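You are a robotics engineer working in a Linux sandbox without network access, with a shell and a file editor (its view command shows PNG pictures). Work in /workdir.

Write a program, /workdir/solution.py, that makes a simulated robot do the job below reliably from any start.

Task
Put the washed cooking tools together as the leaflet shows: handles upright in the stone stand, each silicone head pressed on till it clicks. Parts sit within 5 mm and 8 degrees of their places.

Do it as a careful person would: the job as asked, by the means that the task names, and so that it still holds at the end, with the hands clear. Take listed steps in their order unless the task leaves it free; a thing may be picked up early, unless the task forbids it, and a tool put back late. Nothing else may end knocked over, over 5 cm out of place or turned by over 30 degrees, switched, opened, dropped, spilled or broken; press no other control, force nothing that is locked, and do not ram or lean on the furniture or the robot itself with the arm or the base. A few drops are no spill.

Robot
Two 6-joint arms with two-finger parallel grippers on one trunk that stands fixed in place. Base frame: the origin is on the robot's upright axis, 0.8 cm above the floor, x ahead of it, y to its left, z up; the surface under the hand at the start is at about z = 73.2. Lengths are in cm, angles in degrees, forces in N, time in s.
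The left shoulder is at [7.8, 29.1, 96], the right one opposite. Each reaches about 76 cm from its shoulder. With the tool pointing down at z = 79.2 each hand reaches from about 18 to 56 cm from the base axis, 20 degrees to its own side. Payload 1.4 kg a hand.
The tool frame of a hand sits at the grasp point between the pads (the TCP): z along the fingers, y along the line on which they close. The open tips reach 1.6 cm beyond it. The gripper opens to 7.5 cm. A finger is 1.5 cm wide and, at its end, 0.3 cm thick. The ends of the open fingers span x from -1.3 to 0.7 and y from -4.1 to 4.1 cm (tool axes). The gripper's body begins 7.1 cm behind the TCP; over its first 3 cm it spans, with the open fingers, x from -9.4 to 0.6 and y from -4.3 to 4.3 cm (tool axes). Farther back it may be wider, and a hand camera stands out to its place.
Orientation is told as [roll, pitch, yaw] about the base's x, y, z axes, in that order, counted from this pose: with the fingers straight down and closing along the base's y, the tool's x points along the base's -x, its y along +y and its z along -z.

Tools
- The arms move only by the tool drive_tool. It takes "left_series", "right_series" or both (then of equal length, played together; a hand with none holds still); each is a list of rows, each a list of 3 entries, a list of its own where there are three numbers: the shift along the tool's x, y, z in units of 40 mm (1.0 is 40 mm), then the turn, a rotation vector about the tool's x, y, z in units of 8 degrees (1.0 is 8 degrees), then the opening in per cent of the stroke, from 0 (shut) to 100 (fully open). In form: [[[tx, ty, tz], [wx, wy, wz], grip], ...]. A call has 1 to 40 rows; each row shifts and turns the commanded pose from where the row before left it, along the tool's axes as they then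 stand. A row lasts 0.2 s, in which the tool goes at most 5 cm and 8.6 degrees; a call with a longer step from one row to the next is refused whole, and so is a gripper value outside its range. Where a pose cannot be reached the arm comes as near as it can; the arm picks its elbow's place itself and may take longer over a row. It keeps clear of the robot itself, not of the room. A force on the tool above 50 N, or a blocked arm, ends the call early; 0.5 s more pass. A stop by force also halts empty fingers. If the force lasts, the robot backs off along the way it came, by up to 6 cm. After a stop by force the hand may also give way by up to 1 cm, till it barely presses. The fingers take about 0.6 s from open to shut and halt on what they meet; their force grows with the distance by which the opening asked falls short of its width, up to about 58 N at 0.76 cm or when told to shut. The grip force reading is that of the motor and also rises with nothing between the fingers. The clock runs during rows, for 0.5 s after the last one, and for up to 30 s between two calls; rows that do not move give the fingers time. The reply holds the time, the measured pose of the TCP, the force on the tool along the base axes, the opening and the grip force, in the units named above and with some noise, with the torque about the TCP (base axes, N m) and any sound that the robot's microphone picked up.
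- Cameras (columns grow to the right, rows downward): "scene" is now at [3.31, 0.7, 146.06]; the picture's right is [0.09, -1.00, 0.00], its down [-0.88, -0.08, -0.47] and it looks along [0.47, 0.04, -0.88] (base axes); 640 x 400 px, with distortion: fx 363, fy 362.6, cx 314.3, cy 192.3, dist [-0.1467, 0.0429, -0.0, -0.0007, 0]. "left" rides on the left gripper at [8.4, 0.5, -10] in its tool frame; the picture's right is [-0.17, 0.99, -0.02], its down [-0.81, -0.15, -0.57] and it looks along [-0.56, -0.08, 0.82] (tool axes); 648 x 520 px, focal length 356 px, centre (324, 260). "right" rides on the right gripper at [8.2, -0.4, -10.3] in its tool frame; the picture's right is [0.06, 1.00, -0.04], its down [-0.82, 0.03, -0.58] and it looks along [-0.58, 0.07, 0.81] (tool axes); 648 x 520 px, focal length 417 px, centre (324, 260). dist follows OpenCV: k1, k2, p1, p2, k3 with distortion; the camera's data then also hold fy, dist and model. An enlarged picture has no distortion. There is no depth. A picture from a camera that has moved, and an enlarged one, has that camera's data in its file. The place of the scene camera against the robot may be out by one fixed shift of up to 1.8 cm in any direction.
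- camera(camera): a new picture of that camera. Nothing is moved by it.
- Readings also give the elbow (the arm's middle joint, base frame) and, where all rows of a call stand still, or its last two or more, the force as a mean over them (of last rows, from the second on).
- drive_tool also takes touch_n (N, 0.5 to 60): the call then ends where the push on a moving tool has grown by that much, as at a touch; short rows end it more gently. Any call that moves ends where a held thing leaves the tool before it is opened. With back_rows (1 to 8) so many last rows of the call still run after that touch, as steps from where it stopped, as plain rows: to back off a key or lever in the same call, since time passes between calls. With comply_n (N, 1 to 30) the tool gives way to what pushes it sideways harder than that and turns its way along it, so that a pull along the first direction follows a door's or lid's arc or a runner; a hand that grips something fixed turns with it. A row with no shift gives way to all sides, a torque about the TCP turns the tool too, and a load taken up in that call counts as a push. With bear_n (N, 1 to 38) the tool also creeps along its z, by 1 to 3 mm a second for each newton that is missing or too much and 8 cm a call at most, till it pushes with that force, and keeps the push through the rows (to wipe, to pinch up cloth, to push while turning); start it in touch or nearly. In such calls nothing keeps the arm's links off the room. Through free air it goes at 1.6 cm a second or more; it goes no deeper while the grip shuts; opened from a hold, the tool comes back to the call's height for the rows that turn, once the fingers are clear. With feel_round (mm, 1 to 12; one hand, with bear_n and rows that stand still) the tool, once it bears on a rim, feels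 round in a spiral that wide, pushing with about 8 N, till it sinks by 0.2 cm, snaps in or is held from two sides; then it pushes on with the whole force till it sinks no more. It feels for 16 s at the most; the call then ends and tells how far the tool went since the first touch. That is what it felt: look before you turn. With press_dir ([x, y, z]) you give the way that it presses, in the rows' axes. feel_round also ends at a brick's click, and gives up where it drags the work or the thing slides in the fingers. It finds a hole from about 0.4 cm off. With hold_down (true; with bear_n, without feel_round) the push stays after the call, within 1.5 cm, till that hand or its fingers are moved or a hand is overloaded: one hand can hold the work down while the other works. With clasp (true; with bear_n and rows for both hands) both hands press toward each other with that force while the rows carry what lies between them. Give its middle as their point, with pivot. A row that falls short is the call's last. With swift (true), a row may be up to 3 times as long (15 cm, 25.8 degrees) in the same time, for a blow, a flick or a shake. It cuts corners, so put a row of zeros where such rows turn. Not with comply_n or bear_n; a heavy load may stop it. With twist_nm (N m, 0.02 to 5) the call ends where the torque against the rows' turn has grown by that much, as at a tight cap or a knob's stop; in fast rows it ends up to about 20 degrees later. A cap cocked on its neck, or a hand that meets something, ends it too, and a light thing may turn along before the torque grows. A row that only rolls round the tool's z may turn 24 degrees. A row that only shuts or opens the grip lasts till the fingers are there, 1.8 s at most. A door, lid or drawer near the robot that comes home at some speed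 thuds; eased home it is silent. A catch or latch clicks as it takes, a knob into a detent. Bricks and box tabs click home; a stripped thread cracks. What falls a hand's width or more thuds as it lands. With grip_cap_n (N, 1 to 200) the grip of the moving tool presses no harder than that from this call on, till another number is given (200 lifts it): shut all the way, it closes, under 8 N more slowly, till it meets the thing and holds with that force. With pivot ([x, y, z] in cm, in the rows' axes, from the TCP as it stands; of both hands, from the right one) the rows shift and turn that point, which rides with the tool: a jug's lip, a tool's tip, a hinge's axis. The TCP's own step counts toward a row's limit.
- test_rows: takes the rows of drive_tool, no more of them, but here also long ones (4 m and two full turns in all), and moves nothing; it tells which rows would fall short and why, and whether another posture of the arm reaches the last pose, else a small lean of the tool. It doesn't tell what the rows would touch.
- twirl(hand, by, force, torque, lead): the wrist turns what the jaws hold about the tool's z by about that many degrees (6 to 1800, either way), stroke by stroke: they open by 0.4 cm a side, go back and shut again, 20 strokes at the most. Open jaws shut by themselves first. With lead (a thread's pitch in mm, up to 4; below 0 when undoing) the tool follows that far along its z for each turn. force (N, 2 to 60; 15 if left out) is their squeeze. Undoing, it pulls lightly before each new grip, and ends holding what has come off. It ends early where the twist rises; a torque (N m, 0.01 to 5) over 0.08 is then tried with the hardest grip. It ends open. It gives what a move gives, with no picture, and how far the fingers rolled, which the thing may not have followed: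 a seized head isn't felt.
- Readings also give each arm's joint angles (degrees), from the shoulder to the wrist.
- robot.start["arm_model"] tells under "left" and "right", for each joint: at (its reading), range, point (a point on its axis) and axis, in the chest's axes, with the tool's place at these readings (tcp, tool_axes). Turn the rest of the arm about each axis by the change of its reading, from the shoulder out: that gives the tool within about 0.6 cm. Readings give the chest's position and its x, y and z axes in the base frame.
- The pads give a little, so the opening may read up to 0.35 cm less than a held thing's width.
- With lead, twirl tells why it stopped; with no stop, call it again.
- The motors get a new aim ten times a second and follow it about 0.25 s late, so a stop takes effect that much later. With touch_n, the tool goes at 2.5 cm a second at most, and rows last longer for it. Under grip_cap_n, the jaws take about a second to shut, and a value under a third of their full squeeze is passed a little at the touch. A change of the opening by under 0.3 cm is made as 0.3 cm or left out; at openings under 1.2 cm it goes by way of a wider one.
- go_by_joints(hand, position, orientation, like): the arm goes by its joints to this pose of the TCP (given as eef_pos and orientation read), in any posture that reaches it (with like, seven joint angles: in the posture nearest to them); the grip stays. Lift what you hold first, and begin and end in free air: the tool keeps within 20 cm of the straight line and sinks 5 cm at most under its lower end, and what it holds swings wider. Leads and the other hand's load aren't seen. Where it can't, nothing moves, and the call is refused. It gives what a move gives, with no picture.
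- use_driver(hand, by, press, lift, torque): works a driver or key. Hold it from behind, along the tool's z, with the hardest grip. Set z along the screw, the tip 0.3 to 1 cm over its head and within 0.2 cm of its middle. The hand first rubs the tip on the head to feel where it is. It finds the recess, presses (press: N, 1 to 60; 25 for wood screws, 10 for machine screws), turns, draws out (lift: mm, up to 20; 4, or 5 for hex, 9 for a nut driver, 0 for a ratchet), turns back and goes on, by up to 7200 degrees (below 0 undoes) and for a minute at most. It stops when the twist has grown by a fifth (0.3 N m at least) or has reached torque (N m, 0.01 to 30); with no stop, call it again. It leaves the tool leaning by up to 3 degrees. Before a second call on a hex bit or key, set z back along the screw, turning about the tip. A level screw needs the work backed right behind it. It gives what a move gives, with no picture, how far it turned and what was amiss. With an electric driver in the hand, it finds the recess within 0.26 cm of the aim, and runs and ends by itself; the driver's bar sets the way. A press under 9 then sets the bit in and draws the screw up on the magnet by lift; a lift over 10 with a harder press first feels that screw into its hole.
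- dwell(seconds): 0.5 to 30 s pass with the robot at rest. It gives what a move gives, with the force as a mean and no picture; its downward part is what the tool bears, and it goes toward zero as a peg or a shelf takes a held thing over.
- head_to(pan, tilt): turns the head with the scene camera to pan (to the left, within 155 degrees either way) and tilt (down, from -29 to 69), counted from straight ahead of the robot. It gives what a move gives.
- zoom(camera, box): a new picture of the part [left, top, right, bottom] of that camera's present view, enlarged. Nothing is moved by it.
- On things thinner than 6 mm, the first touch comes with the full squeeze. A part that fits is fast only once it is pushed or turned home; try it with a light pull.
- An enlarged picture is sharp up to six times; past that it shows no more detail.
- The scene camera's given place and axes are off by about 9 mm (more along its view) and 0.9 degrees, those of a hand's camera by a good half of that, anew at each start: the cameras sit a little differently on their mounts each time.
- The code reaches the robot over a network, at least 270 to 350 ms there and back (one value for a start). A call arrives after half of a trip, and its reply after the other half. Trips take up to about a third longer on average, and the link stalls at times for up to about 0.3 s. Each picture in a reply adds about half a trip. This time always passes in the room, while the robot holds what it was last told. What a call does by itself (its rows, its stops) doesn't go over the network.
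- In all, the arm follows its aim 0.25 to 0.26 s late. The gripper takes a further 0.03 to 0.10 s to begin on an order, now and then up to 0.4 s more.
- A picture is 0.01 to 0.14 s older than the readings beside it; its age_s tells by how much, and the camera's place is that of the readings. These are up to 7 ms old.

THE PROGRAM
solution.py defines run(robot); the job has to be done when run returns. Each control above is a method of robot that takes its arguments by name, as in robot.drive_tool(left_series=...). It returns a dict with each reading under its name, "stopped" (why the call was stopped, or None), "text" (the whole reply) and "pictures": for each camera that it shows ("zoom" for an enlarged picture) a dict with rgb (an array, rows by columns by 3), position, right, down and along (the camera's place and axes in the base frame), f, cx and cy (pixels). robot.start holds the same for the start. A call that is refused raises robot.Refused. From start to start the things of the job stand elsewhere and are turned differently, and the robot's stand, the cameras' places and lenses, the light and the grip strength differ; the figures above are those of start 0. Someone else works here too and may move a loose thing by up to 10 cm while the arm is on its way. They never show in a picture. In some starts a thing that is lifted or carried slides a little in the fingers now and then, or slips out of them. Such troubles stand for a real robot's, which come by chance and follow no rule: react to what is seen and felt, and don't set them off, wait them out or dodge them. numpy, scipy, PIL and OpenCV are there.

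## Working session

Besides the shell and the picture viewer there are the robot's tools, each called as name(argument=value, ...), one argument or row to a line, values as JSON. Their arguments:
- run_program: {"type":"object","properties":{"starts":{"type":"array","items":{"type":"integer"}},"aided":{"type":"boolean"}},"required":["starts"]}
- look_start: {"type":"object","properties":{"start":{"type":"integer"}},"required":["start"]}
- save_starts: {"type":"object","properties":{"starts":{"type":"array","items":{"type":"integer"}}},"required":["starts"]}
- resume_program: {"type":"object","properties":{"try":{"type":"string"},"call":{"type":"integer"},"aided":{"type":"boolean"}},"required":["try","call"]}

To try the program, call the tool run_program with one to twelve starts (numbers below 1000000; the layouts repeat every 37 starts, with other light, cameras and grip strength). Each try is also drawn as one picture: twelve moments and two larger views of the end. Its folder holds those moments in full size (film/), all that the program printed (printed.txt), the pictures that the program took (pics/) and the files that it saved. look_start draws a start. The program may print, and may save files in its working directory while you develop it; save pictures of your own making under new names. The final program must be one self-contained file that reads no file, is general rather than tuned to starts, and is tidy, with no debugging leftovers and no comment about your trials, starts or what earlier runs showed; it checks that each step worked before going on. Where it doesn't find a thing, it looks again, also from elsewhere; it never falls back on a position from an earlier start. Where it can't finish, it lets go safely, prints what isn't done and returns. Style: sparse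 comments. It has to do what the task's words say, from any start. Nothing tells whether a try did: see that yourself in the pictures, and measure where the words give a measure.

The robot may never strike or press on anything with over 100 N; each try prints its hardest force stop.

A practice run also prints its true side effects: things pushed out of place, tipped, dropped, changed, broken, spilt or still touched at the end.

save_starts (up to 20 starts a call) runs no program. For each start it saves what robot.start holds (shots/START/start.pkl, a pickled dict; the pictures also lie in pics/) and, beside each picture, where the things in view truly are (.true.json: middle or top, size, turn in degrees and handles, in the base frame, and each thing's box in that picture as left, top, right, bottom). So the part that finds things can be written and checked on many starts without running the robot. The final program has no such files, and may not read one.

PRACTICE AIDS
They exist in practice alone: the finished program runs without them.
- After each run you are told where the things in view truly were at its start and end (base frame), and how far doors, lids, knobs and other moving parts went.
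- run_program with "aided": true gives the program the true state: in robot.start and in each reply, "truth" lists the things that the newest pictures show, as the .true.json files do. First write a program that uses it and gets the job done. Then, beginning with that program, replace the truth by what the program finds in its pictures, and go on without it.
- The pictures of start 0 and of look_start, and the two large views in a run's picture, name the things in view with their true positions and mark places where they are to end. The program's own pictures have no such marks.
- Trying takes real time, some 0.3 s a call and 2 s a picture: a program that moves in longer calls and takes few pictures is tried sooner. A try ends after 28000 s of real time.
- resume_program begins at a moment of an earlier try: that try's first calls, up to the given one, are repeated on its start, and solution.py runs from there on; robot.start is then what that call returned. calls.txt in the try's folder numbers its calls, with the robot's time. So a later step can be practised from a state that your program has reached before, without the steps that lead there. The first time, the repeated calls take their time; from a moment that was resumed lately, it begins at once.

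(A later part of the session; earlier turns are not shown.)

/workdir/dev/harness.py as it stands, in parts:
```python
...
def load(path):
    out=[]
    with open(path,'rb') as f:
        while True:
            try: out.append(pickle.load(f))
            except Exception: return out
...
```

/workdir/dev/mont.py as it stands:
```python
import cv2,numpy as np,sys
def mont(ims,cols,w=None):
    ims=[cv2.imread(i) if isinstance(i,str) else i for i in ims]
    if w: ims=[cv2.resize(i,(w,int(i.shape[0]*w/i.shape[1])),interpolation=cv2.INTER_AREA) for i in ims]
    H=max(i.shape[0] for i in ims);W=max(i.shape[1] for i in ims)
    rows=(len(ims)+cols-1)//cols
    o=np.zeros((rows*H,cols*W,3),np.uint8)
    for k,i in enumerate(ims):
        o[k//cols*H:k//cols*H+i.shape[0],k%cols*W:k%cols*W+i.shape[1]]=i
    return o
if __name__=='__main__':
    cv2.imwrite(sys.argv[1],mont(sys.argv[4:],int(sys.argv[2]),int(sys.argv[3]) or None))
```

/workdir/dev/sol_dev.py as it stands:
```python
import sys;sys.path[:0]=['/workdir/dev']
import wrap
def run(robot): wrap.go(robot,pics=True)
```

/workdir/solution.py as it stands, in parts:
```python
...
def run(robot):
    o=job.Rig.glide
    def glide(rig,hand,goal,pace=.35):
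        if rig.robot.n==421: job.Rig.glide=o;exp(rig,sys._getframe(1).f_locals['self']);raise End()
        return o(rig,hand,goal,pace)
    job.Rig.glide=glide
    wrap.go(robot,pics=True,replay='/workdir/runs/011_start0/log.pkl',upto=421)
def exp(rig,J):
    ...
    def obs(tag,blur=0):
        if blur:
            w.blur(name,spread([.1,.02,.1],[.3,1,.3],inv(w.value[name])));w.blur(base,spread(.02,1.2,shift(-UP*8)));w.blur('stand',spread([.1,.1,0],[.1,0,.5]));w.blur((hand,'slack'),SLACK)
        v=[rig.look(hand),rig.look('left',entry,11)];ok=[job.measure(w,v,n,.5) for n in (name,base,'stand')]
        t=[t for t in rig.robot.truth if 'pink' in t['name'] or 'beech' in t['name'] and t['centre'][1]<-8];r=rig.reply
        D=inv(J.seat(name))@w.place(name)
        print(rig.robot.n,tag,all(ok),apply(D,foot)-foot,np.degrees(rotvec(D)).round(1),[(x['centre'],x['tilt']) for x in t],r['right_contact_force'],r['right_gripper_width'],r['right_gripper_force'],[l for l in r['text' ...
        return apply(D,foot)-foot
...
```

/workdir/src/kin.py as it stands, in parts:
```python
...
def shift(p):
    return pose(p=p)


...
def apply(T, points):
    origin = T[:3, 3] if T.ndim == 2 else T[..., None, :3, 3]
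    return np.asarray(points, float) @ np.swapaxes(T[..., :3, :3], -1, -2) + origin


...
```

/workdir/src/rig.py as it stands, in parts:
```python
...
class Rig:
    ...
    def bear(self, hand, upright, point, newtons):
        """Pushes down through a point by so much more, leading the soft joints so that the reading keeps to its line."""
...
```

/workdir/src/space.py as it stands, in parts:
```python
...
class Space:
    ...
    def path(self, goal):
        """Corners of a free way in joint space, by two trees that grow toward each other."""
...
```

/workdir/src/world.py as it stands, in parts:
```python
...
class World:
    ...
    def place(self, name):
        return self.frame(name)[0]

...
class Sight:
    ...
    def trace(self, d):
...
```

resume_program(
  try="011_start0",
  call=421,
  aided=true,
)

```text
start 0: the program ran to its end; ended at 775 s after 133 calls; force stops 0; side effects: utensil spatula is still touched; picture: runs/014_start0/film.png
truly, at the start (base frame, cm): stone utensil stand middle [50.0, -0.1, 75.3], turned -101.0 degrees; beech handle middle [39.7, 44.1, 76.1], turned -56.0 degrees; beech handle middle [44.1, 39.5, 76.1], turned -74.0 degrees; beech handle middle [45.6, 35.3, 76.1], turned -71.0 degrees; beech handle middle [45.8, 29.0, 76.1], turned -84.0 degrees; pink spatula head middle [40.9, -42.5, 79.4], turned 56.0 degrees; green turner head middle [38.4, -28.4, 79.5], turned -114.0 degrees; yellow scraper head middle [40.0, -38.7, 75.0], turned 124.0 degrees; blue brush head middle [35.5, -21.1, 74.6], turned -86.0 degrees; pegged drying board middle [40.7, -34.5, 74.6], turned -114.0 degrees; ribbed drying board middle [44.2, 37.6, 74.3], turned -67.0 degrees; leaflet middle [70.9, 0.9, 86.4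], turned -84.0 degrees
truly, at the end (base frame, cm): stone utensil stand middle [50.0, -0.1, 75.3], turned -101.0 degrees; beech handle middle [52.1, 10.7, 83.6], turned 79.0 degrees; beech handle middle [49.3, -3.8, 83.6], turned 78.0 degrees; beech handle middle [50.7, 3.5, 83.6], turned 78.0 degrees; beech handle middle [48.1, -11.0, 83.6], turned 77.0 degrees; pink spatula head middle [48.2, -10.9, 95.4], turned -103.0 degrees; green turner head middle [38.4, -28.4, 79.5], turned -114.0 degrees; yellow scraper head middle [40.0, -38.7, 75.0], turned 124.0 degrees; blue brush head middle [35.5, -21.1, 74.6], turned -86.0 degrees; leaflet middle [70.9, 0.9, 86.4], turned -84.0 degrees; pegged drying board middle [40.7, -34.5, 74.6], turned -114.0 degrees; ribbed drying board middle [44.2, 37.6, 74.3], turned -67.0 degrees
calls 554 pics 259 robot 773.5 real 323 cpu 51
```

```bash
cd /workdir && d=$(ls -d runs/014*) && cat $d/exp.txt; awk '$1>421' $d/trace.txt | grep '  \. ' | awk 'NR<26 || NR%4==0 || /\{/' | cut -c1-190
```

```text
423 first True [-0.03 -0.65  3.39] [ 1.6 -0.1  0.6] [([47.9, -11.1, 83.6], 0), ([47.9, -11.0, 98.8], 1)] [-6.0, -1.5, -2.4] 0.86 23.5 []
426 second True [-0.14 -0.11  3.4 ] [-0.3 -0.1  2.2] [([47.9, -11.1, 83.6], 0), ([47.9, -11.0, 98.8], 1)] [-1.7, -0.9, -1.5] 0.83 22.8 []
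429 low True [ 0.18 -0.24  3.06] [-0.2 -0.5  0.1] [([47.9, -11.1, 83.6], 0), ([47.7, -11.2, 98.4], 1)] [7.0, 0.7, 1.2] 0.83 23.2 []
432 low True [ 0.14 -0.11  3.04] [-0.2 -0.4 -0.2] [([47.9, -11.1, 83.6], 0), ([47.8, -11.2, 98.4], 1)] [3.3, 0.5, 0.4] 0.83 23.0 []
435 low True [ 0.21 -0.03  3.13] [ 0.2 -0.2  0.1] [([47.9, -11.1, 83.6], 0), ([47.8, -11.2, 98.5], 0)] [-2.0, -0.1, -2.0] 0.83 23.3 []
438 touch True [0.2  0.   2.43] [-0.5 -0.5 -0.3] [([47.9, -11.1, 83.7], 1), ([47.8, -11.2, 97.8], 0)] [1.2, -0.1, 0.2] 0.83 23.4 []
442 0 True [0.43 0.03 2.19] [-0.6 -0.4 -0.5] [([47.9, -11.1, 83.7], 1), ([47.8, -11.2, 97.6], 0)] [-5.2, -1.0, -2.8] 0.83 23.1 []
446 1 True [0.41 0.01 1.99] [-0.5 -0.4 -1.2] [([47.9, -11.2, 83.7], 1), ([47.8, -11.3, 97.4], 1)] [-2.7, 0.1, 0.0] 0.83 23.0 []
450 2 True [0.42 0.02 1.88] [-0.1  0.9 -1.5] [([47.9, -11.1, 83.6], 0), ([47.8, -11.1, 97.3], 0)] [4.8, 0.3, 2.2] 0.83 23.0 []
454 3 True [0.53 0.02 1.83] [-0.2  1.2 -1.5] [([47.9, -11.1, 83.6], 0), ([47.8, -11.1, 97.3], 0)] [2.8, -0.8, 2.7] 0.83 23.5 []
458 4 True [0.58 0.03 1.8 ] [-0.   0.8 -1.5] [([47.9, -11.1, 83.6], 1), ([47.8, -11.2, 97.3], 0)] [-3.8, -0.7, 2.2] 0.83 23.3 []
462 5 True [0.53 0.04 1.76] [ 0.4  1.4 -1.4] [([47.9, -11.1, 83.6], 0), ([47.9, -11.1, 97.2], 0)] [-0.5, 0.1, 3.6] 0.86 23.1 []
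466 6 True [0.57 0.03 1.68] [-0.4  2.  -1.5] [([47.9, -11.0, 83.6], 0), ([47.8, -11.1, 97.2], 0)] [3.8, -0.1, 5.0] 0.86 23.3 []
470 7 True [0.7  0.04 1.67] [-0.8  1.3 -1.4] [([47.8, -11.1, 83.6], 1), ([47.7, -11.1, 97.2], 0)] [-3.4, 0.1, 5.7] 0.86 23.0 []
476 9 True [0.67 0.05 1.04] [-0.8  1.  -2.4] [([47.8, -11.1, 83.6], 1), ([47.8, -11.2, 96.6], 1)] [2.5, 0.1, 6.3] 0.86 23.6 []
482 11 True [0.58 0.05 0.96] [-0.2  2.1 -2.3] [([47.9, -11.0, 83.6], 0), ([47.8, -11.0, 96.5], 0)] [1.3, 1.0, 8.2] 0.86 23.4 []
488 13 True [0.63 0.05 0.92] [ 0.2  2.7 -2.9] [([47.9, -11.0, 83.6], 0), ([47.8, -11.0, 96.5], 1)] [-2.9, 0.2, 7.7] 0.86 23.4 []
494 15 True [0.67 0.07 0.88] [ 0.8  3.1 -3.5] [([48.0, -11.0, 83.6], 0), ([48.0, -11.0, 96.4], 1)] [1.9, 0.5, 11.1] 0.86 22.9 []
500 17 True [0.68 0.08 0.83] [ 1.3  3.6 -4. ] [([48.0, -11.0, 83.6], 1), ([48.0, -11.0, 96.4], 1)] [-2.5, 0.0, 11.5] 0.86 23.8 []
506 19 True [0.84 0.07 0.81] [ 0.7  3.8 -4.1] [([48.0, -11.0, 83.6], 0), ([48.0, -11.0, 96.4], 1)] [-1.0, -0.2, 12.4] 0.86 23.1 []
512 21 True [0.71 0.09 0.78] [ 1.8  3.6 -5.8] [([48.1, -11.0, 83.6], 1), ([48.1, -11.0, 96.3], 1)] [-2.5, -0.7, 15.5] 0.86 23.3 []
518 23 True [ 1.08 -0.02 -0.06] [-1.   2.7 -6. ] [([47.8, -11.2, 83.6], 1), ([47.7, -11.3, 95.5], 1)] [0.3, 0.8, 13.4] 0.86 23.0 []
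524 25 True [ 0.69  0.09 -0.13] [ 0.1  3.8 -6.3] [([48.0, -11.0, 83.6], 0), ([48.1, -11.0, 95.4], 0)] [-3.0, -0.5, 15.3] 0.86 23.6 []
530 27 True [ 0.71  0.07 -0.16] [-0.   3.8 -6.7] [([48.0, -11.0, 83.6], 0), ([48.1, -11.0, 95.4], 0)] [-1.4, 0.5, 19.0] 0.86 22.6 []
536 29 True [ 0.62  0.08 -0.13] [ 0.1  4.  -6.7] [([48.1, -11.0, 83.6], 1), ([48.3, -10.9, 95.4], 1)] [-1.1, -0.1, 21.0] 0.86 23.4 []
542 31 False [ 0.68  0.08 -0.12] [ 0.2  4.2 -6.6] [([48.1, -11.0, 83.6], 1), ([48.2, -10.9, 95.4], 1)] [1.4, -0.5, 21.7] 0.86 23.6 []
548 33 False [ 0.63  0.07 -0.16] [ 0.1  4.1 -6.6] [([48.1, -11.0, 83.6], 1), ([48.2, -10.9, 95.4], 1)] [-2.3, 0.0, 22.0] 0.86 23.5 []
554 35 False [ 0.56  0.16 -0.12] [ 0.   4.4 -6.7] [([48.1, -11.0, 83.6], 1), ([48.2, -10.9, 95.4], 1)] [0.4, 0.6, 25.1] 0.86 23.6 []
 424   656       . l 19 [ 46.1   2.9 101.1] lag [-0.17  0.17  0.29 -0.05 -0.46 -0.25] F [-1.5, -0.5, -1.7] g 3.54  
 427   659       . r 4 [ 47.4 -10.4  99.8] lag [ 0.01  0.22 -0.36 -0.29 -0.06  0.24] F [7.0, 0.7, 1.2] g 0.83  
 430   661       . r 2 [ 47.5 -10.4  99.8] lag [-0.02  0.29 -0.39 -0.31 -0.62  0.06] F [3.3, 0.5, 0.4] g 0.83  
 433   664       . r 2 [ 47.6 -10.5  99.9] lag [ 0.17  0.35 -0.41 -0.15 -0.45  0.02] F [-2.0, -0.1, -2.0] g 0.83  
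 436   666       . r 3 [ 47.4 -10.3  99.2] lag [ 0.02  0.51 -0.6   0.08 -0.49  0.23] F [1.2, -0.1, 0.2] g 0.83  
 439   669       . r 1 [ 47.4 -10.5  99. ] lag [-0.03  0.64 -0.97  0.44 -0.05 -0.16] F [-0.2, -0.1, -0.6] g 0.83  
 440   670       . r 1 [ 47.6 -10.6  98.9] lag [ 0.06  0.41 -0.56  0.01 -0.11 -0.03] F [-5.2, -1.0, -2.8] g 0.83  
 443   672       . r 1 [ 47.5 -10.6  98.9] lag [ 0.11  0.47 -0.4   0.01  0.06 -0.  ] F [-0.3, 0.1, 0.7] g 0.83  
 444   673       . r 1 [ 47.5 -10.6  98.8] lag [ 0.08  0.36 -0.27 -0.31 -0.23 -0.12] F [-2.7, 0.1, 0.0] g 0.83  
 447   676       . r 1 [ 47.6 -10.5  98.7] lag [ 0.12  0.34 -0.32  0.34  0.47 -0.11] F [4.7, 0.6, 3.2] g 0.83  
 448   677       . r 1 [ 47.6 -10.5  98.7] lag [ 0.15  0.25 -0.22  0.26  0.48 -0.12] F [4.8, 0.3, 2.2] g 0.83  
 451   679       . r 1 [ 47.5 -10.5  98.6] lag [ 0.19  0.44 -0.5   0.88  1.14 -0.16] F [2.3, 1.1, 2.4] g 0.83  
 452   680       . r 1 [ 47.5 -10.5  98.6] lag [ 0.22  0.5  -0.58  0.88  1.23 -0.19] F [2.8, -0.8, 2.7] g 0.83  
 455   682       . r 1 [ 47.5 -10.5  98.6] lag [ 0.18  0.54 -0.33  0.88  1.4  -0.06] F [3.2, 0.6, 3.7] g 0.83  
 456   684       . r 1 [ 47.5 -10.5  98.5] lag [ 0.16  0.39 -0.06  0.52  1.2   0.14] F [-3.8, -0.7, 2.2] g 0.83  
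 459   686       . r 1 [ 47.6 -10.6  98.5] lag [ 0.25  0.44 -0.06  1.12  1.74  0.31] F [2.3, 0.9, 5.6] g 0.86  
 460   687       . r 1 [ 47.6 -10.4  98.5] lag [0.17 0.37 0.05 1.11 1.67 0.43] F [-0.5, 0.1, 3.6] g 0.86  
 463   689       . r 1 [ 47.6 -10.4  98.4] lag [ 0.13  0.49 -0.1   1.69  2.22  0.14] F [3.6, 0.8, 6.6] g 0.86  
 464   690       . r 1 [ 47.5 -10.5  98.4] lag [ 0.14  0.56 -0.24  1.69  2.34  0.05] F [3.8, -0.1, 5.0] g 0.86  
 467   693       . r 1 [ 47.5 -10.6  98.4] lag [ 0.18  0.68 -0.15  1.67  2.64 -0.03] F [1.0, 0.4, 6.1] g 0.86  
 468   694       . r 1 [ 47.5 -10.6  98.3] lag [0.27 0.57 0.1  1.13 2.55 0.  ] F [-3.4, 0.1, 5.7] g 0.86  
 471   696       . r 1 [ 47.5 -10.5  98.3] lag [ 0.2   1.01 -0.43  2.13  2.95 -0.05] F [1.6, -0.4, 7.5] g 0.86  
 472   697       . r 1 [ 47.6 -10.5  98.2] lag [ 0.2   0.9  -0.4   2.26  2.85 -0.17] F [-3.2, -0.5, 4.4] g 0.86  
 473   698       . r 1 [ 47.5 -10.6  97.8] lag [ 0.02  0.57 -0.17  2.    2.42 -0.16] F [-4.1, 0.3, 3.6] g 0.86  
 474   700       . r 1 [ 47.5 -10.7  97.8] lag [ 0.1   0.44  0.25  1.24  2.1  -0.17] F [2.5, 0.1, 6.3] g 0.86  
 479   704       . r 1 [ 47.5 -10.4  97.6] lag [-0.02  0.55  0.32  1.9   3.1  -0.4 ] F [3.4, 0.4, 7.6] g 0.86  
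 485   710       . r 1 [ 47.5 -10.5  97.6] lag [-0.    1.05 -0.26  3.23  4.11 -0.25] F [1.8, -0.2, 9.9] g 0.86  
 491   715       . r 1 [ 47.6 -10.4  97.4] lag [ 0.    0.97  0.08  3.65  5.21 -0.  ] F [3.4, 0.8, 12.1] g 0.86  
 497   721       . r 1 [ 47.6 -10.5  97.3] lag [ 0.08  1.16 -0.09  4.76  6.27 -0.12] F [1.9, 0.4, 14.7] g 0.86  
 503   727       . r 1 [ 47.5 -10.5  97.3] lag [-0.    0.9   0.8   4.59  7.23 -0.01] F [-1.3, -1.1, 13.7] g 0.86  
 509   732       . r 1 [ 47.6 -10.5  97.2] lag [ 0.07  1.36  0.27  5.63  8.34 -0.  ] F [-0.8, -0.3, 15.2] g 0.86  
 515   738       . r 1 [ 47.5 -10.6  97. ] lag [ 0.01  1.39  0.46  6.23  9.13 -0.27] F [0.2, 0.6, 19.2] g 0.86  
 521   744       . r 1 [ 47.5 -10.6  96.2] lag [0.08 1.29 0.53 5.03 8.4  0.09] F [-2.2, -1.2, 17.5] g 0.86  
 527   750       . r 1 [ 47.6 -10.5  96.1] lag [ 0.03  1.27  0.87  5.47  9.26 -0.27] F [0.0, -0.3, 18.5] g 0.86  
 533   756       . r 1 [ 47.6 -10.5  95.9] lag [ 0.1   1.43  0.68  6.19 10.23 -0.54] F [-1.3, -0.6, 21.6] g 0.86  
 539   761       . r 1 [ 47.6 -10.5  95.9] lag [ 0.12  1.43  1.03  6.66 11.52 -0.42] F [-0.8, 0.2, 21.9] g 0.86  
 545   767       . r 1 [ 47.5 -10.5  95.7] lag [-0.01  1.79  0.63  7.33 12.42 -0.48] F [0.6, -0.5, 23.2] g 0.86  
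 551   772       . r 1 [ 47.6 -10.5  95.4] lag [ 0.02  1.57  1.17  6.94 13.12 -0.39] F [-2.7, 0.2, 23.7] g 0.86  
```

```bash
cd /workdir && export OMP_NUM_THREADS=1 && python - <<'EOF'
import sys,collections;sys.path.insert(0,'dev');import harness
for d in ['014_start0','011_start1','011_start3']:
    L=harness.load(f'runs/{d}/log.pkl');c=collections.defaultdict(list)
    for i,(n,k,r) in enumerate(L):
        for l in r['text'].split('\n'): c[l.split(':')[0][:60]].append(i)
    print(d,{k:v[:5] for k,v in c.items() if len(v)<100})
EOF
tail -45 runs/014_start0/calls.txt | head -12; ls runs/014_start0; python dev/mont.py view/a.png 2 800 runs/014_start0/fits/0{426_pink,426_handle4,512_pink,554_pink}.jpg
```

```text
014_start0 {"left joints allow a turn about the tool's z of": [1, 9, 11, 13, 15], '2.00 times; it has an f, cx and cy of its own': [5], '2.16 times; it has an f, cx and cy of its own': [6], '1.90 times; it has an f, cx and cy of its own': [7], '1.44 times; it has an f, cx and cy of its own': [8], 'left_mean force': [52, 53, 58, 66, 67], 'right_mean force': [52, 53, 58, 66, 67], '2.64 times; it has an f, cx and cy of its own': [56], '2.49 times; it has an f, cx and cy of its own': [61], '1.00 times; it has an f, cx and cy of its own': [62, 141, 223, 320], '2.47 times; it has an f, cx and cy of its own': [71], '1.19 times; it has an f, cx and cy of its own': [72, 331], '2.97 times; it has an f, cx and cy of its own': [77, 171], '1.68 times; it has an f, cx and cy of its own': [78, 85, 91, 95, 180], '2.99 times; it has an f, cx and cy of its own': [84, 90], '3.02 times; it has an f, cx and cy of its own': [94, 175, 275, 279, 291], '3.10 times; it has an f, cx and cy of its own': [98, 183, 187, 191, 195], '1.69 times; it has an f, cx and cy of its own': [99, 103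, 107, 111, 115], '3.12 times; it has an f, cx and cy of its own': [102, 110, 114], '3.15 times; it has an f, cx and cy of its own': [106, 119], '1.71 times; it has an f, cx and cy of its own': [120], '2.90 times; it has an f, cx and cy of its own': [135, 253], '2.73 times; it has an f, cx and cy of its own': [140], '2.75 times; it has an f, cx and cy of its own': [151], '1.11 times; it has an f, cx and cy of its own': [152], '2.93 times; it has an f, cx and cy of its own': [157, 372], '1.66 times; it has an f, cx and cy of its own': [158, 172, 176], '3.00 times; it has an f, cx and cy of its own': [164], '1.67 times; it has an f, cx and cy of its own': [165, 184], '3.07 times; it has an f, cx and cy of its own': [179], '2.81 times; it has an f, cx and cy of its own': [217], '2.59 times; it has an f, cx and cy of its own': [222, 233], '1.20 times; it has an f, cx and cy of its own': [234], '2.85 times; it has an f, cx and cy of its own': [239], '1.38 times; it has an f, cx and cy of its own': [240], '2.92 times; it has an f, cx and cy of its own': [246, 260, 267], '1.42 times; it has an f, cx and cy of its own': [247, 272], '1.40 times; it has an f, cx and cy of its own': [254, 261], '1.41 times; it has an f, cx and cy of its own': [268], '2.95 times; it has an f, cx and cy of its own': [271], '1.46 times; it has an f, cx and cy of its own': [276, 280, 284, 288], '3.04 times; it has an f, cx and cy of its own': [283, 287, 296], '1.47 times; it has an f, cx and cy of its own': [292], '1.49 times; it has an f, cx and cy of its own': [297, 337], '2.96 times; it has an f, cx and cy of its own': [314, 376, 380, 384, 388], '2.69 times; it has an f, cx and cy of its own': [319], '2.67 times; it has an f, cx and cy of its own': [330], '2.77 times; it has an f, cx and cy of its own':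 [336], '2.84 times; it has an f, cx and cy of its own': [343, 357, 364], '1.51 times; it has an f, cx and cy of its own': [344, 365, 423], '2.82 times; it has an f, cx and cy of its own': [350], '1.52 times; it has an f, cx and cy of its own': [351, 358, 369], '2.86 times; it has an f, cx and cy of its own': [368], '1.54 times; it has an f, cx and cy of its own': [373, 377], '1.55 times; it has an f, cx and cy of its own': [381, 389], '1.56 times; it has an f, cx and cy of its own': [385, 394], '2.98 times; it has an f, cx and cy of its own': [393], '4.50 times; it has an f, cx and cy of its own': [409], '4.80 times; it has an f, cx and cy of its own': [413], '2.37 times; it has an f, cx and cy of its own': [414], '4.88 times; it has an f, cx and cy of its own': [420], '2.36 times; it has an f, cx and cy of its own': [421], '1.76 times; it has an f, cx and cy of its own': [426, 429], '1.75 times; it has an f, cx and cy of its own': [432, 435, 438, 442, 446]}
011_start1 {"left joints allow a turn about the tool's z of": [1, 9, 11, 13, 15], 'taken': [4, 10, 12, 14, 16], '2.13 times; it has an f, cx and cy of its own': [5], '2.25 times; it has an f, cx and cy of its own': [6], '2.02 times; it has an f, cx and cy of its own': [7], '1.54 times; it has an f, cx and cy of its own': [8], 'left_mean force': [54, 55, 60, 67, 68], 'right_mean force': [54, 55, 60, 67, 68], '2.95 times; it has an f, cx and cy of its own': [58, 132], '2.71 times; it has an f, cx and cy of its own': [63, 72], '1.00 times; it has an f, cx and cy of its own': [64, 73, 138, 149, 235], '3.03 times; it has an f, cx and cy of its own': [78, 161], '1.93 times; it has an f, cx and cy of its own': [79], '3.11 times; it has an f, cx and cy of its own': [85], '1.94 times; it has an f, cx and cy of its own': [86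], '3.14 times; it has an f, cx and cy of its own': [89], '1.95 times; it has an f, cx and cy of its own': [90], '3.19 times; it has an f, cx and cy of its own': [93, 97], '1.96 times; it has an f, cx and cy of its own': [94, 102, 106], '1.97 times; it has an f, cx and cy of its own': [98], '3.22 times; it has an f, cx and cy of its own': [101, 105, 109], '1.98 times; it has an f, cx and cy of its own': [110, 115], '3.24 times; it has an f, cx and cy of its own': [114], '2.68 times; it has an f, cx and cy of its own': [137], '2.70 times; it has an f, cx and cy of its own': [148], '2.96 times; it has an f, cx and cy of its own': [154], '1.26 times; it has an f, cx and cy of its own': [155, 267, 271, 275, 279], '1.30 times; it has an f, cx and cy of its own': [162, 169], '3.00 times; it has an f, cx and cy of its own': [168, 175, 182], '1.29 times; it has an f, cx and cy of its own': [176, 183, 326], '3.05 times; it has an f, cx and cy of its own': [186], '1.31 times; it has an f, cx and cy of its own': [187], '3.10 times; it has an f, cx and cy of its own': [190, 194, 198], '1.35 times; it has an f, cx and cy of its own': [191, 195, 199, 212, 343], '3.08 times; it has an f, cx and cy of its own': [202, 206], '1.34 times; it has an f, cx and cy of its own': [203, 207], '3.13 times; it has an f, cx and cy of its own': [211], '2.98 times; it has an f, cx and cy of its own': [229], '2.39 times; it has an f, cx and cy of its own': [234], '2.41 times; it has an f, cx and cy of its own': [245], '1.11 times; it has an f, cx and cy of its own': [246], '2.86 times; it has an f, cx and cy of its own': [251], '1.24 times; it has an f, cx and cy of its own': [252, 259], '2.93 times; it has an f, cx and cy of its own': [258, 303], '2.97 times; it has an f, cx and cy of its own': [262],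 '1.25 times; it has an f, cx and cy of its own': [263], '3.02 times; it has an f, cx and cy of its own': [266], '3.04 times; it has an f, cx and cy of its own': [270, 274, 278, 282], '3.06 times; it has an f, cx and cy of its own': [287], '1.27 times; it has an f, cx and cy of its own': [288], '2.78 times; it has an f, cx and cy of its own': [308, 319], '2.77 times; it has an f, cx and cy of its own': [325], '2.81 times; it has an f, cx and cy of its own': [332], '1.32 times; it has an f, cx and cy of its own': [333, 339], '2.83 times; it has an f, cx and cy of its own': [338], '2.85 times; it has an f, cx and cy of its own': [342], '2.92 times; it has an f, cx and cy of its own': [346], '1.39 times; it has an f, cx and cy of its own': [347, 351], '2.91 times; it has an f, cx and cy of its own': [350], '2.94 times; it has an f, cx and cy of its own': [354], '1.40 times; it has an f, cx and cy of its own': [355]}
011_start3 {'taken': [4, 10, 12, 14, 16], '2.34 times; it has an f, cx and cy of its own': [5], '2.49 times; it has an f, cx and cy of its own': [6], '2.18 times; it has an f, cx and cy of its own': [7], '1.62 times; it has an f, cx and cy of its own': [8], 'left_mean force': [54, 55, 60, 69, 70], 'right_mean force': [54, 55, 60, 69, 70], '3.47 times; it has an f, cx and cy of its own': [58], '2.91 times; it has an f, cx and cy of its own': [63, 74], '1.00 times; it has an f, cx and cy of its own': [64, 75, 157, 164, 260], '3.37 times; it has an f, cx and cy of its own': [80, 216, 220, 224, 228], '1.12 times; it has an f, cx and cy of its own': [81], '3.43 times; it has an f, cx and cy of its own': [87, 93], '1.14 times; it has an f, cx and cy of its own': [88], '1.15 times; it has an f, cx and cy of its own': [94, 389], '3.46 times; it has an f, cx and cy of its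 own': [97], '1.16 times; it has an f, cx and cy of its own': [98, 393, 405], '3.56 times; it has an f, cx and cy of its own': [101, 105, 113], '1.19 times; it has an f, cx and cy of its own': [102], '1.20 times; it has an f, cx and cy of its own': [106, 110], '3.59 times; it has an f, cx and cy of its own': [109, 117, 122], '1.21 times; it has an f, cx and cy of its own': [114, 118], '1.22 times; it has an f, cx and cy of its own': [123], '3.52 times; it has an f, cx and cy of its own': [140], '2.83 times; it has an f, cx and cy of its own': [145, 366], '1.09 times; it has an f, cx and cy of its own': [146], '2.81 times; it has an f, cx and cy of its own': [156], '2.57 times; it has an f, cx and cy of its own': [163, 174], '1.07 times; it has an f, cx and cy of its own': [175, 385], '3.18 times; it has an f, cx and cy of its own': [180, 270], '1.30 times; it has an f, cx and cy of its own': [181, 299, 307, 311, 315], '3.26 times; it has an f, cx and cy of its own': [187, 194, 201, 208], '1.33 times; it has an f, cx and cy of its own': [188, 209, 213], '1.32 times; it has an f, cx and cy of its own': [195, 202], '3.31 times; it has an f, cx and cy of its own': [212], '1.35 times; it has an f, cx and cy of its own': [217, 221, 225, 229, 233], '3.40 times; it has an f, cx and cy of its own': [232, 237], '1.36 times; it has an f, cx and cy of its own': [238], '3.35 times; it has an f, cx and cy of its own': [254], '3.16 times; it has an f, cx and cy of its own': [259], '1.18 times; it has an f, cx and cy of its own': [271, 410], '3.02 times; it has an f, cx and cy of its own': [276], '1.23 times; it has an f, cx and cy of its own': [277], '3.06 times; it has an f, cx and cy of its own': [283, 290], '1.24 times; it has an f, cx and cy of its own': [284], '1.25 times; it has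 an f, cx and cy of its own': [291], '3.09 times; it has an f, cx and cy of its own': [294], '1.27 times; it has an f, cx and cy of its own': [295], '3.19 times; it has an f, cx and cy of its own': [298, 302, 306, 310, 314], '1.29 times; it has an f, cx and cy of its own': [303], '3.22 times; it has an f, cx and cy of its own': [319, 337], '1.31 times; it has an f, cx and cy of its own': [320], '2.77 times; it has an f, cx and cy of its own': [342, 353], '1.06 times; it has an f, cx and cy of its own': [354], '2.79 times; it has an f, cx and cy of its own': [359], '1.02 times; it has an f, cx and cy of its own': [367], '2.85 times; it has an f, cx and cy of its own': [373, 380], '1.01 times; it has an f, cx and cy of its own': [374, 381], '2.89 times; it has an f, cx and cy of its own': [384], '2.95 times; it has an f, cx and cy of its own': [388, 404], '2.98 times; it has an f, cx and cy of its own': [392], '2.97 times; it has an f, cx and cy of its own': [396, 400, 409], '1.17 times; it has an f, cx and cy of its own': [397, 401], '5.74 times; it has an f, cx and cy of its own': [427], '4.79 times; it has an f, cx and cy of its own': [431], '1.70 times; it has an f, cx and cy of its own': [432]}
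510 733.6 s drive_tool
511 734.0 s camera
512 734.5 s zoom
513 735.9 s drive_tool
514 737.0 s drive_tool
515 738.1 s drive_tool
516 739.1 s drive_tool
517 739.5 s camera
518 740.1 s zoom
519 741.7 s drive_tool
520 743.0 s drive_tool
521 744.1 s drive_tool
calls.txt
exp.txt
film
film.png
fits
log.pkl
pics
printed.txt
solution.py
trace.txt
```

View /workdir/view/a.png

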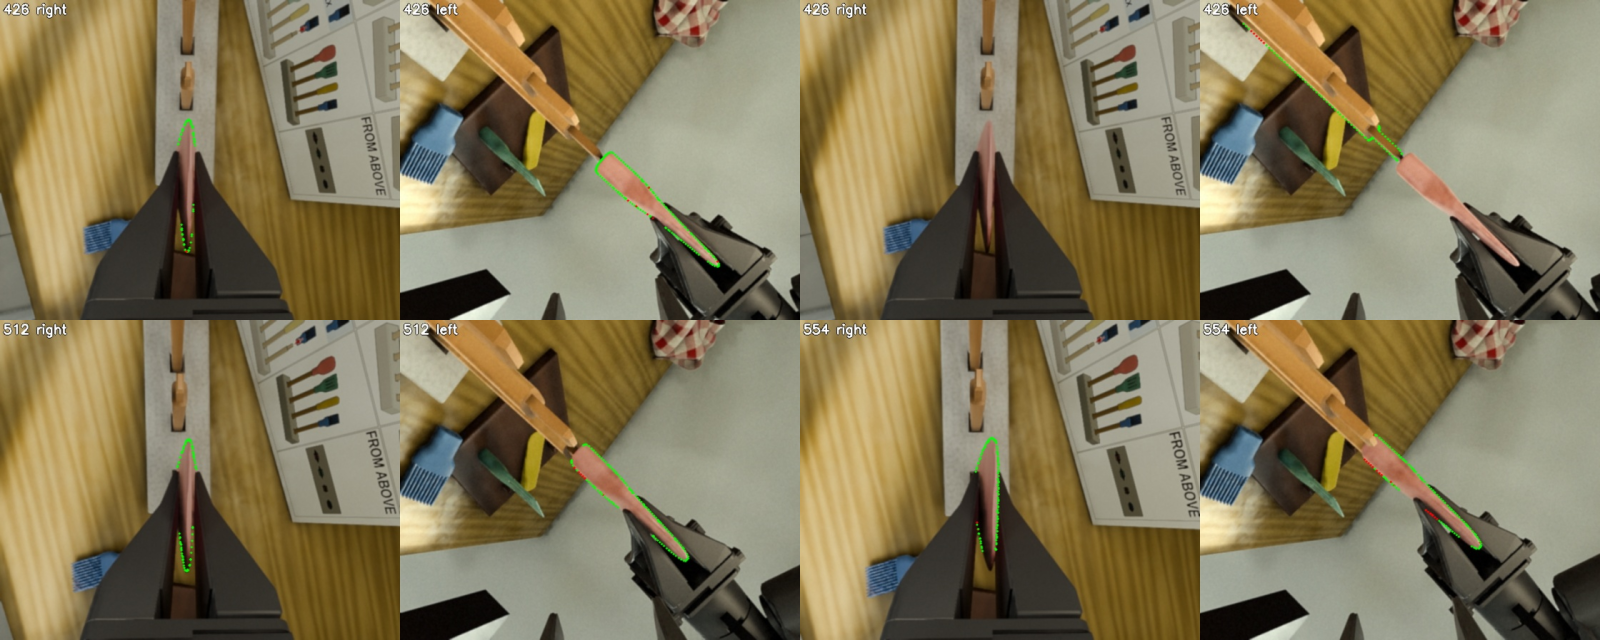

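```bash
cd /workdir && export OMP_NUM_THREADS=1 && sed -i "s#runs/011_start0/log.pkl',upto=421#runs/014_start0/log.pkl',upto=554#" solution.py && cat >> solution.py <<'EOF'
    for i in range(9):
        rig.bear(hand,up,apply(w.value[name],foot),2);print([l for l in rig.reply['text'].split('\n') if not l.startswith(('left','right','chest','head','time'))],end='',file=f)
        if i%3==2: obs(i,1)
    for i in range(17): rig.bear(hand,up,apply(w.value[name],foot),-3)
    obs('unloaded',1)
    for i in range(3):
        rig.glide(hand,shift(UP*.7)@w.place(hand));obs('lift',1)
EOF
```

```text
(no output)
```

resume_program(
  try="014_start0",
  call=554,
  aided=true,
)

```text
start 0: the program ran to its end; ended at 853 s after 43 calls; force stops 0; side effects: utensil spatula is still touched; picture: runs/015_start0/film.png
truly, at the start (base frame, cm): stone utensil stand middle [50.0, -0.1, 75.3], turned -101.0 degrees; beech handle middle [39.7, 44.1, 76.1], turned -56.0 degrees; beech handle middle [44.1, 39.5, 76.1], turned -74.0 degrees; beech handle middle [45.6, 35.3, 76.1], turned -71.0 degrees; beech handle middle [45.8, 29.0, 76.1], turned -84.0 degrees; pink spatula head middle [40.9, -42.5, 79.4], turned 56.0 degrees; green turner head middle [38.4, -28.4, 79.5], turned -114.0 degrees; yellow scraper head middle [40.0, -38.7, 75.0], turned 124.0 degrees; blue brush head middle [35.5, -21.1, 74.6], turned -86.0 degrees; pegged drying board middle [40.7, -34.5, 74.6], turned -114.0 degrees; ribbed drying board middle [44.2, 37.6, 74.3], turned -67.0 degrees; leaflet middle [70.9, 0.9, 86.4], turned -84.0 degrees
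truly, at the end (base frame, cm): stone utensil stand middle [50.0, -0.1, 75.3], turned -101.0 degrees; beech handle middle [52.1, 10.7, 83.6], turned 79.0 degrees; beech handle middle [49.3, -3.8, 83.6], turned 78.0 degrees; beech handle middle [50.7, 3.5, 83.6], turned 78.0 degrees; beech handle middle [47.9, -10.9, 87.2], turned 79.0 degrees; pink spatula head middle [48.0, -10.8, 99.1], turned -103.0 degrees; green turner head middle [38.4, -28.4, 79.5], turned -114.0 degrees; yellow scraper head middle [40.0, -38.7, 75.0], turned 124.0 degrees; blue brush head middle [35.5, -21.1, 74.6], turned -86.0 degrees; leaflet middle [70.9, 0.9, 86.4], turned -84.0 degrees; pegged drying board middle [40.7, -34.5, 74.6], turned -114.0 degrees; ribbed drying board middle [44.2, 37.6, 74.3], turned -67.0 degrees
calls 597 pics 273 robot 851.9 real 189 cpu 43
```

```bash
cd /workdir && d=$(ls -d runs/015*) && tail -8 $d/exp.txt; awk '$1>554' $d/trace.txt | grep '  \. ' | awk 'NR%3==0 || NR>25 || /\{/' | cut -c1-190
```

```text
554 35 False [ 0.56  0.16 -0.12] [ 0.   4.4 -6.7] [([48.1, -11.0, 83.6], 1), ([48.2, -10.9, 95.4], 1)] [0.4, 0.6, 25.1] 0.86 23.6 []
[][][]559 2 False [ 0.54  0.33 -0.14] [-0.2  4.6 -6.9] [([48.1, -11.0, 83.6], 1), ([48.3, -10.9, 95.4], 1)] [-4.0, 0.6, 31.2] 0.86 24.2 []
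[][][]564 5 False [ 0.52  0.23 -0.17] [-0.2  4.4 -7.1] [([48.1, -10.9, 83.6], 1), ([48.3, -10.8, 95.4], 1)] [3.0, 1.3, 39.5] 0.88 57.7 []
[][][]569 8 False [ 0.5   0.22 -0.18] [-0.1  4.4 -7.2] [([48.1, -10.9, 83.6], 1), ([48.2, -10.8, 95.4], 1)] [-6.1, 0.0, 44.5] 0.88 58.4 []
588 unloaded False [-0.04 -0.04  2.85] [ 0.7  6.4 -6.7] [([48.1, -10.8, 85.2], 1), ([48.2, -10.7, 97.1], 1)] [-0.1, 0.5, -2.4] 0.88 58.2 []
591 lift False [ 0.43 -0.19  3.  ] [ 0.4  5.  -6.4] [([48.0, -10.8, 85.8], 1), ([48.1, -10.8, 97.7], 1)] [-0.6, 0.7, -2.4] 0.88 58.6 []
594 lift False [ 0.75 -0.19  3.31] [ 0.3  4.3 -6.2] [([47.9, -10.9, 86.6], 1), ([48.0, -10.8, 98.5], 1)] [-2.8, 0.9, -2.2] 0.88 57.7 []
597 lift True [-0.85  0.09  3.44] [-0.2 -1.1 -5.9] [([47.9, -10.9, 87.2], 1), ([48.0, -10.8, 99.1], 1)] [-0.7, -0.8, -2.1] 0.88 57.8 []
 557   808       . r 2 [ 47.6 -10.5  95.2] lag [ 0.04  2.33  0.99  9.58 15.64 -0.41] F [-4.0, 0.6, 31.2] g 0.86  
 562   814       . r 2 [ 47.5 -10.6  94.8] lag [ 0.06  2.62  1.28 11.57 18.16 -0.77] F [3.0, 1.3, 39.5] g 0.88  
 567   819       . r 2 [ 47.4 -10.6  94.6] lag [ 0.02  3.26  1.62 12.76 20.46 -1.15] F [-6.1, 0.0, 44.5] g 0.88  
 572   825       . r 3 [ 47.6 -10.5  94.9] lag [ 0.2   2.3   1.59  9.01 16.42 -0.64] F [1.2, 0.6, 36.2] g 0.88  
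 575   829       . r 2 [ 47.6 -10.3  95.2] lag [ 0.01  1.62  0.85  6.72 12.64 -0.39] F [0.3, 0.2, 23.9] g 0.88  
 578   833       . r 2 [ 48.  -10.3  96. ] lag [ 0.11  0.99  0.38  5.6   8.93 -0.04] F [1.7, 1.2, 13.5] g 0.88  
 581   837       . r 3 [ 47.7 -10.6  96.3] lag [0.13 0.17 0.44 2.55 3.45 0.52] F [-3.9, 1.3, 0.4] g 0.88  
 584   841       . r 3 [ 47.7 -10.3  97. ] lag [ 0.03  0.22 -0.34 -0.01 -0.99  0.01] F [-1.8, -0.1, -2.2] g 0.88  
 586   844       . r 2 [ 47.9 -10.   98.2] lag [ 0.06  0.07 -0.48 -0.44 -1.85 -0.2 ] F [-0.1, 0.5, -2.4] g 0.88  
 589   847       . r 3 [ 47.8 -10.1  98.8] lag [ 0.07  0.07 -0.57  0.31 -0.36 -0.27] F [-0.6, 0.7, -2.4] g 0.88  
 592   849       . r 2 [ 47.8 -10.1  99.5] lag [ 0.14 -0.19  0.1  -0.24 -0.27  0.1 ] F [-2.8, 0.9, -2.2] g 0.88  
 595   852       . r 3 [ 47.7 -10.1 100.1] lag [ 0.05 -0.05 -0.45  0.42 -0.27  0.01] F [-0.7, -0.8, -2.1] g 0.88  
```

```bash
cd /workdir && cp dev/sol_dev.py solution.py && cat > dev/lowfits.py <<'EOF'
import sys,re
lim=float(sys.argv[1])
for d in sys.argv[2:]:
    n=0;o=[]
    for l in open(d+'/trace.txt'):
        if ' fit ' not in l: continue
        n+=1;q=[(int(a),float(b)) for a,b in re.findall(r'[lrs](\d+):([\d.]+)',l)];S=int(re.findall(r'S(\d+)',l)[0])
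        if any(b<lim for a,b in q) or S>60: o.append(' '.join(l.split()[:1]+l.split()[3:]))
    print(d,n,len(o),' | '.join(o[:25]))
EOF
python dev/lowfits.py .66 runs/011_start[013]; python dev/mont.py view/a.png 1 1300 runs/011_start0/fits/0078_stand.jpg runs/011_start0/fits/0095_stand.jpg  runs/011_start0/fits/0072_handle1.jpg
```

```text
runs/011_start0 138 4 78 stand r74:0.04 s27:0.96 l158:0.90 S20 | 152 handle 2 r115:0.63 s92:0.97 l126:0.99 S7 | 158 stand r89:0.64 s124:1.00 l139:0.88 S9 | 425 handle 4 l96:0.39 S2 FAILED
runs/011_start1 115 11 102 stand r129:1.00 s141:0.56 l155:0.54 S54 | 106 stand r129:1.00 s118:0.69 l157:0.59 S56 | 110 stand r126:1.00 s126:0.75 l156:0.60 S29 | 115 stand r127:1.00 s121:0.78 l157:0.59 S70 | 155 stand r110:1.00 s132:0.76 l143:1.00 S81 | 162 stand r114:1.00 s120:0.90 l140:1.00 S69 | 199 stand r111:0.99 s105:0.80 l137:0.99 S72 | 203 stand r112:0.99 s100:0.78 l138:0.99 S63 | 212 stand r118:1.00 s120:0.78 l132:0.99 S64 | 288 handle 3 r162:0.98 s68:0.92 l101:0.61 S12 | 355 stand r73:0.49 s52:0.46 l94:0.45 S12 FAILED
runs/011_start3 135 5 343 handle 4 l124:1.00 s52:0.55 r155:0.96 S11 | 354 handle 4 r123:0.76 s11:0.55 l143:0.99 S10 | 427 pink r104:0.63 S13 FAILED | 432 pink r91:0.85 s46:0.45 l159:0.06 S4 FAILED | 432 pink r91:0.85 s10:0.67 l158:0.08 S27 FAILED
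```

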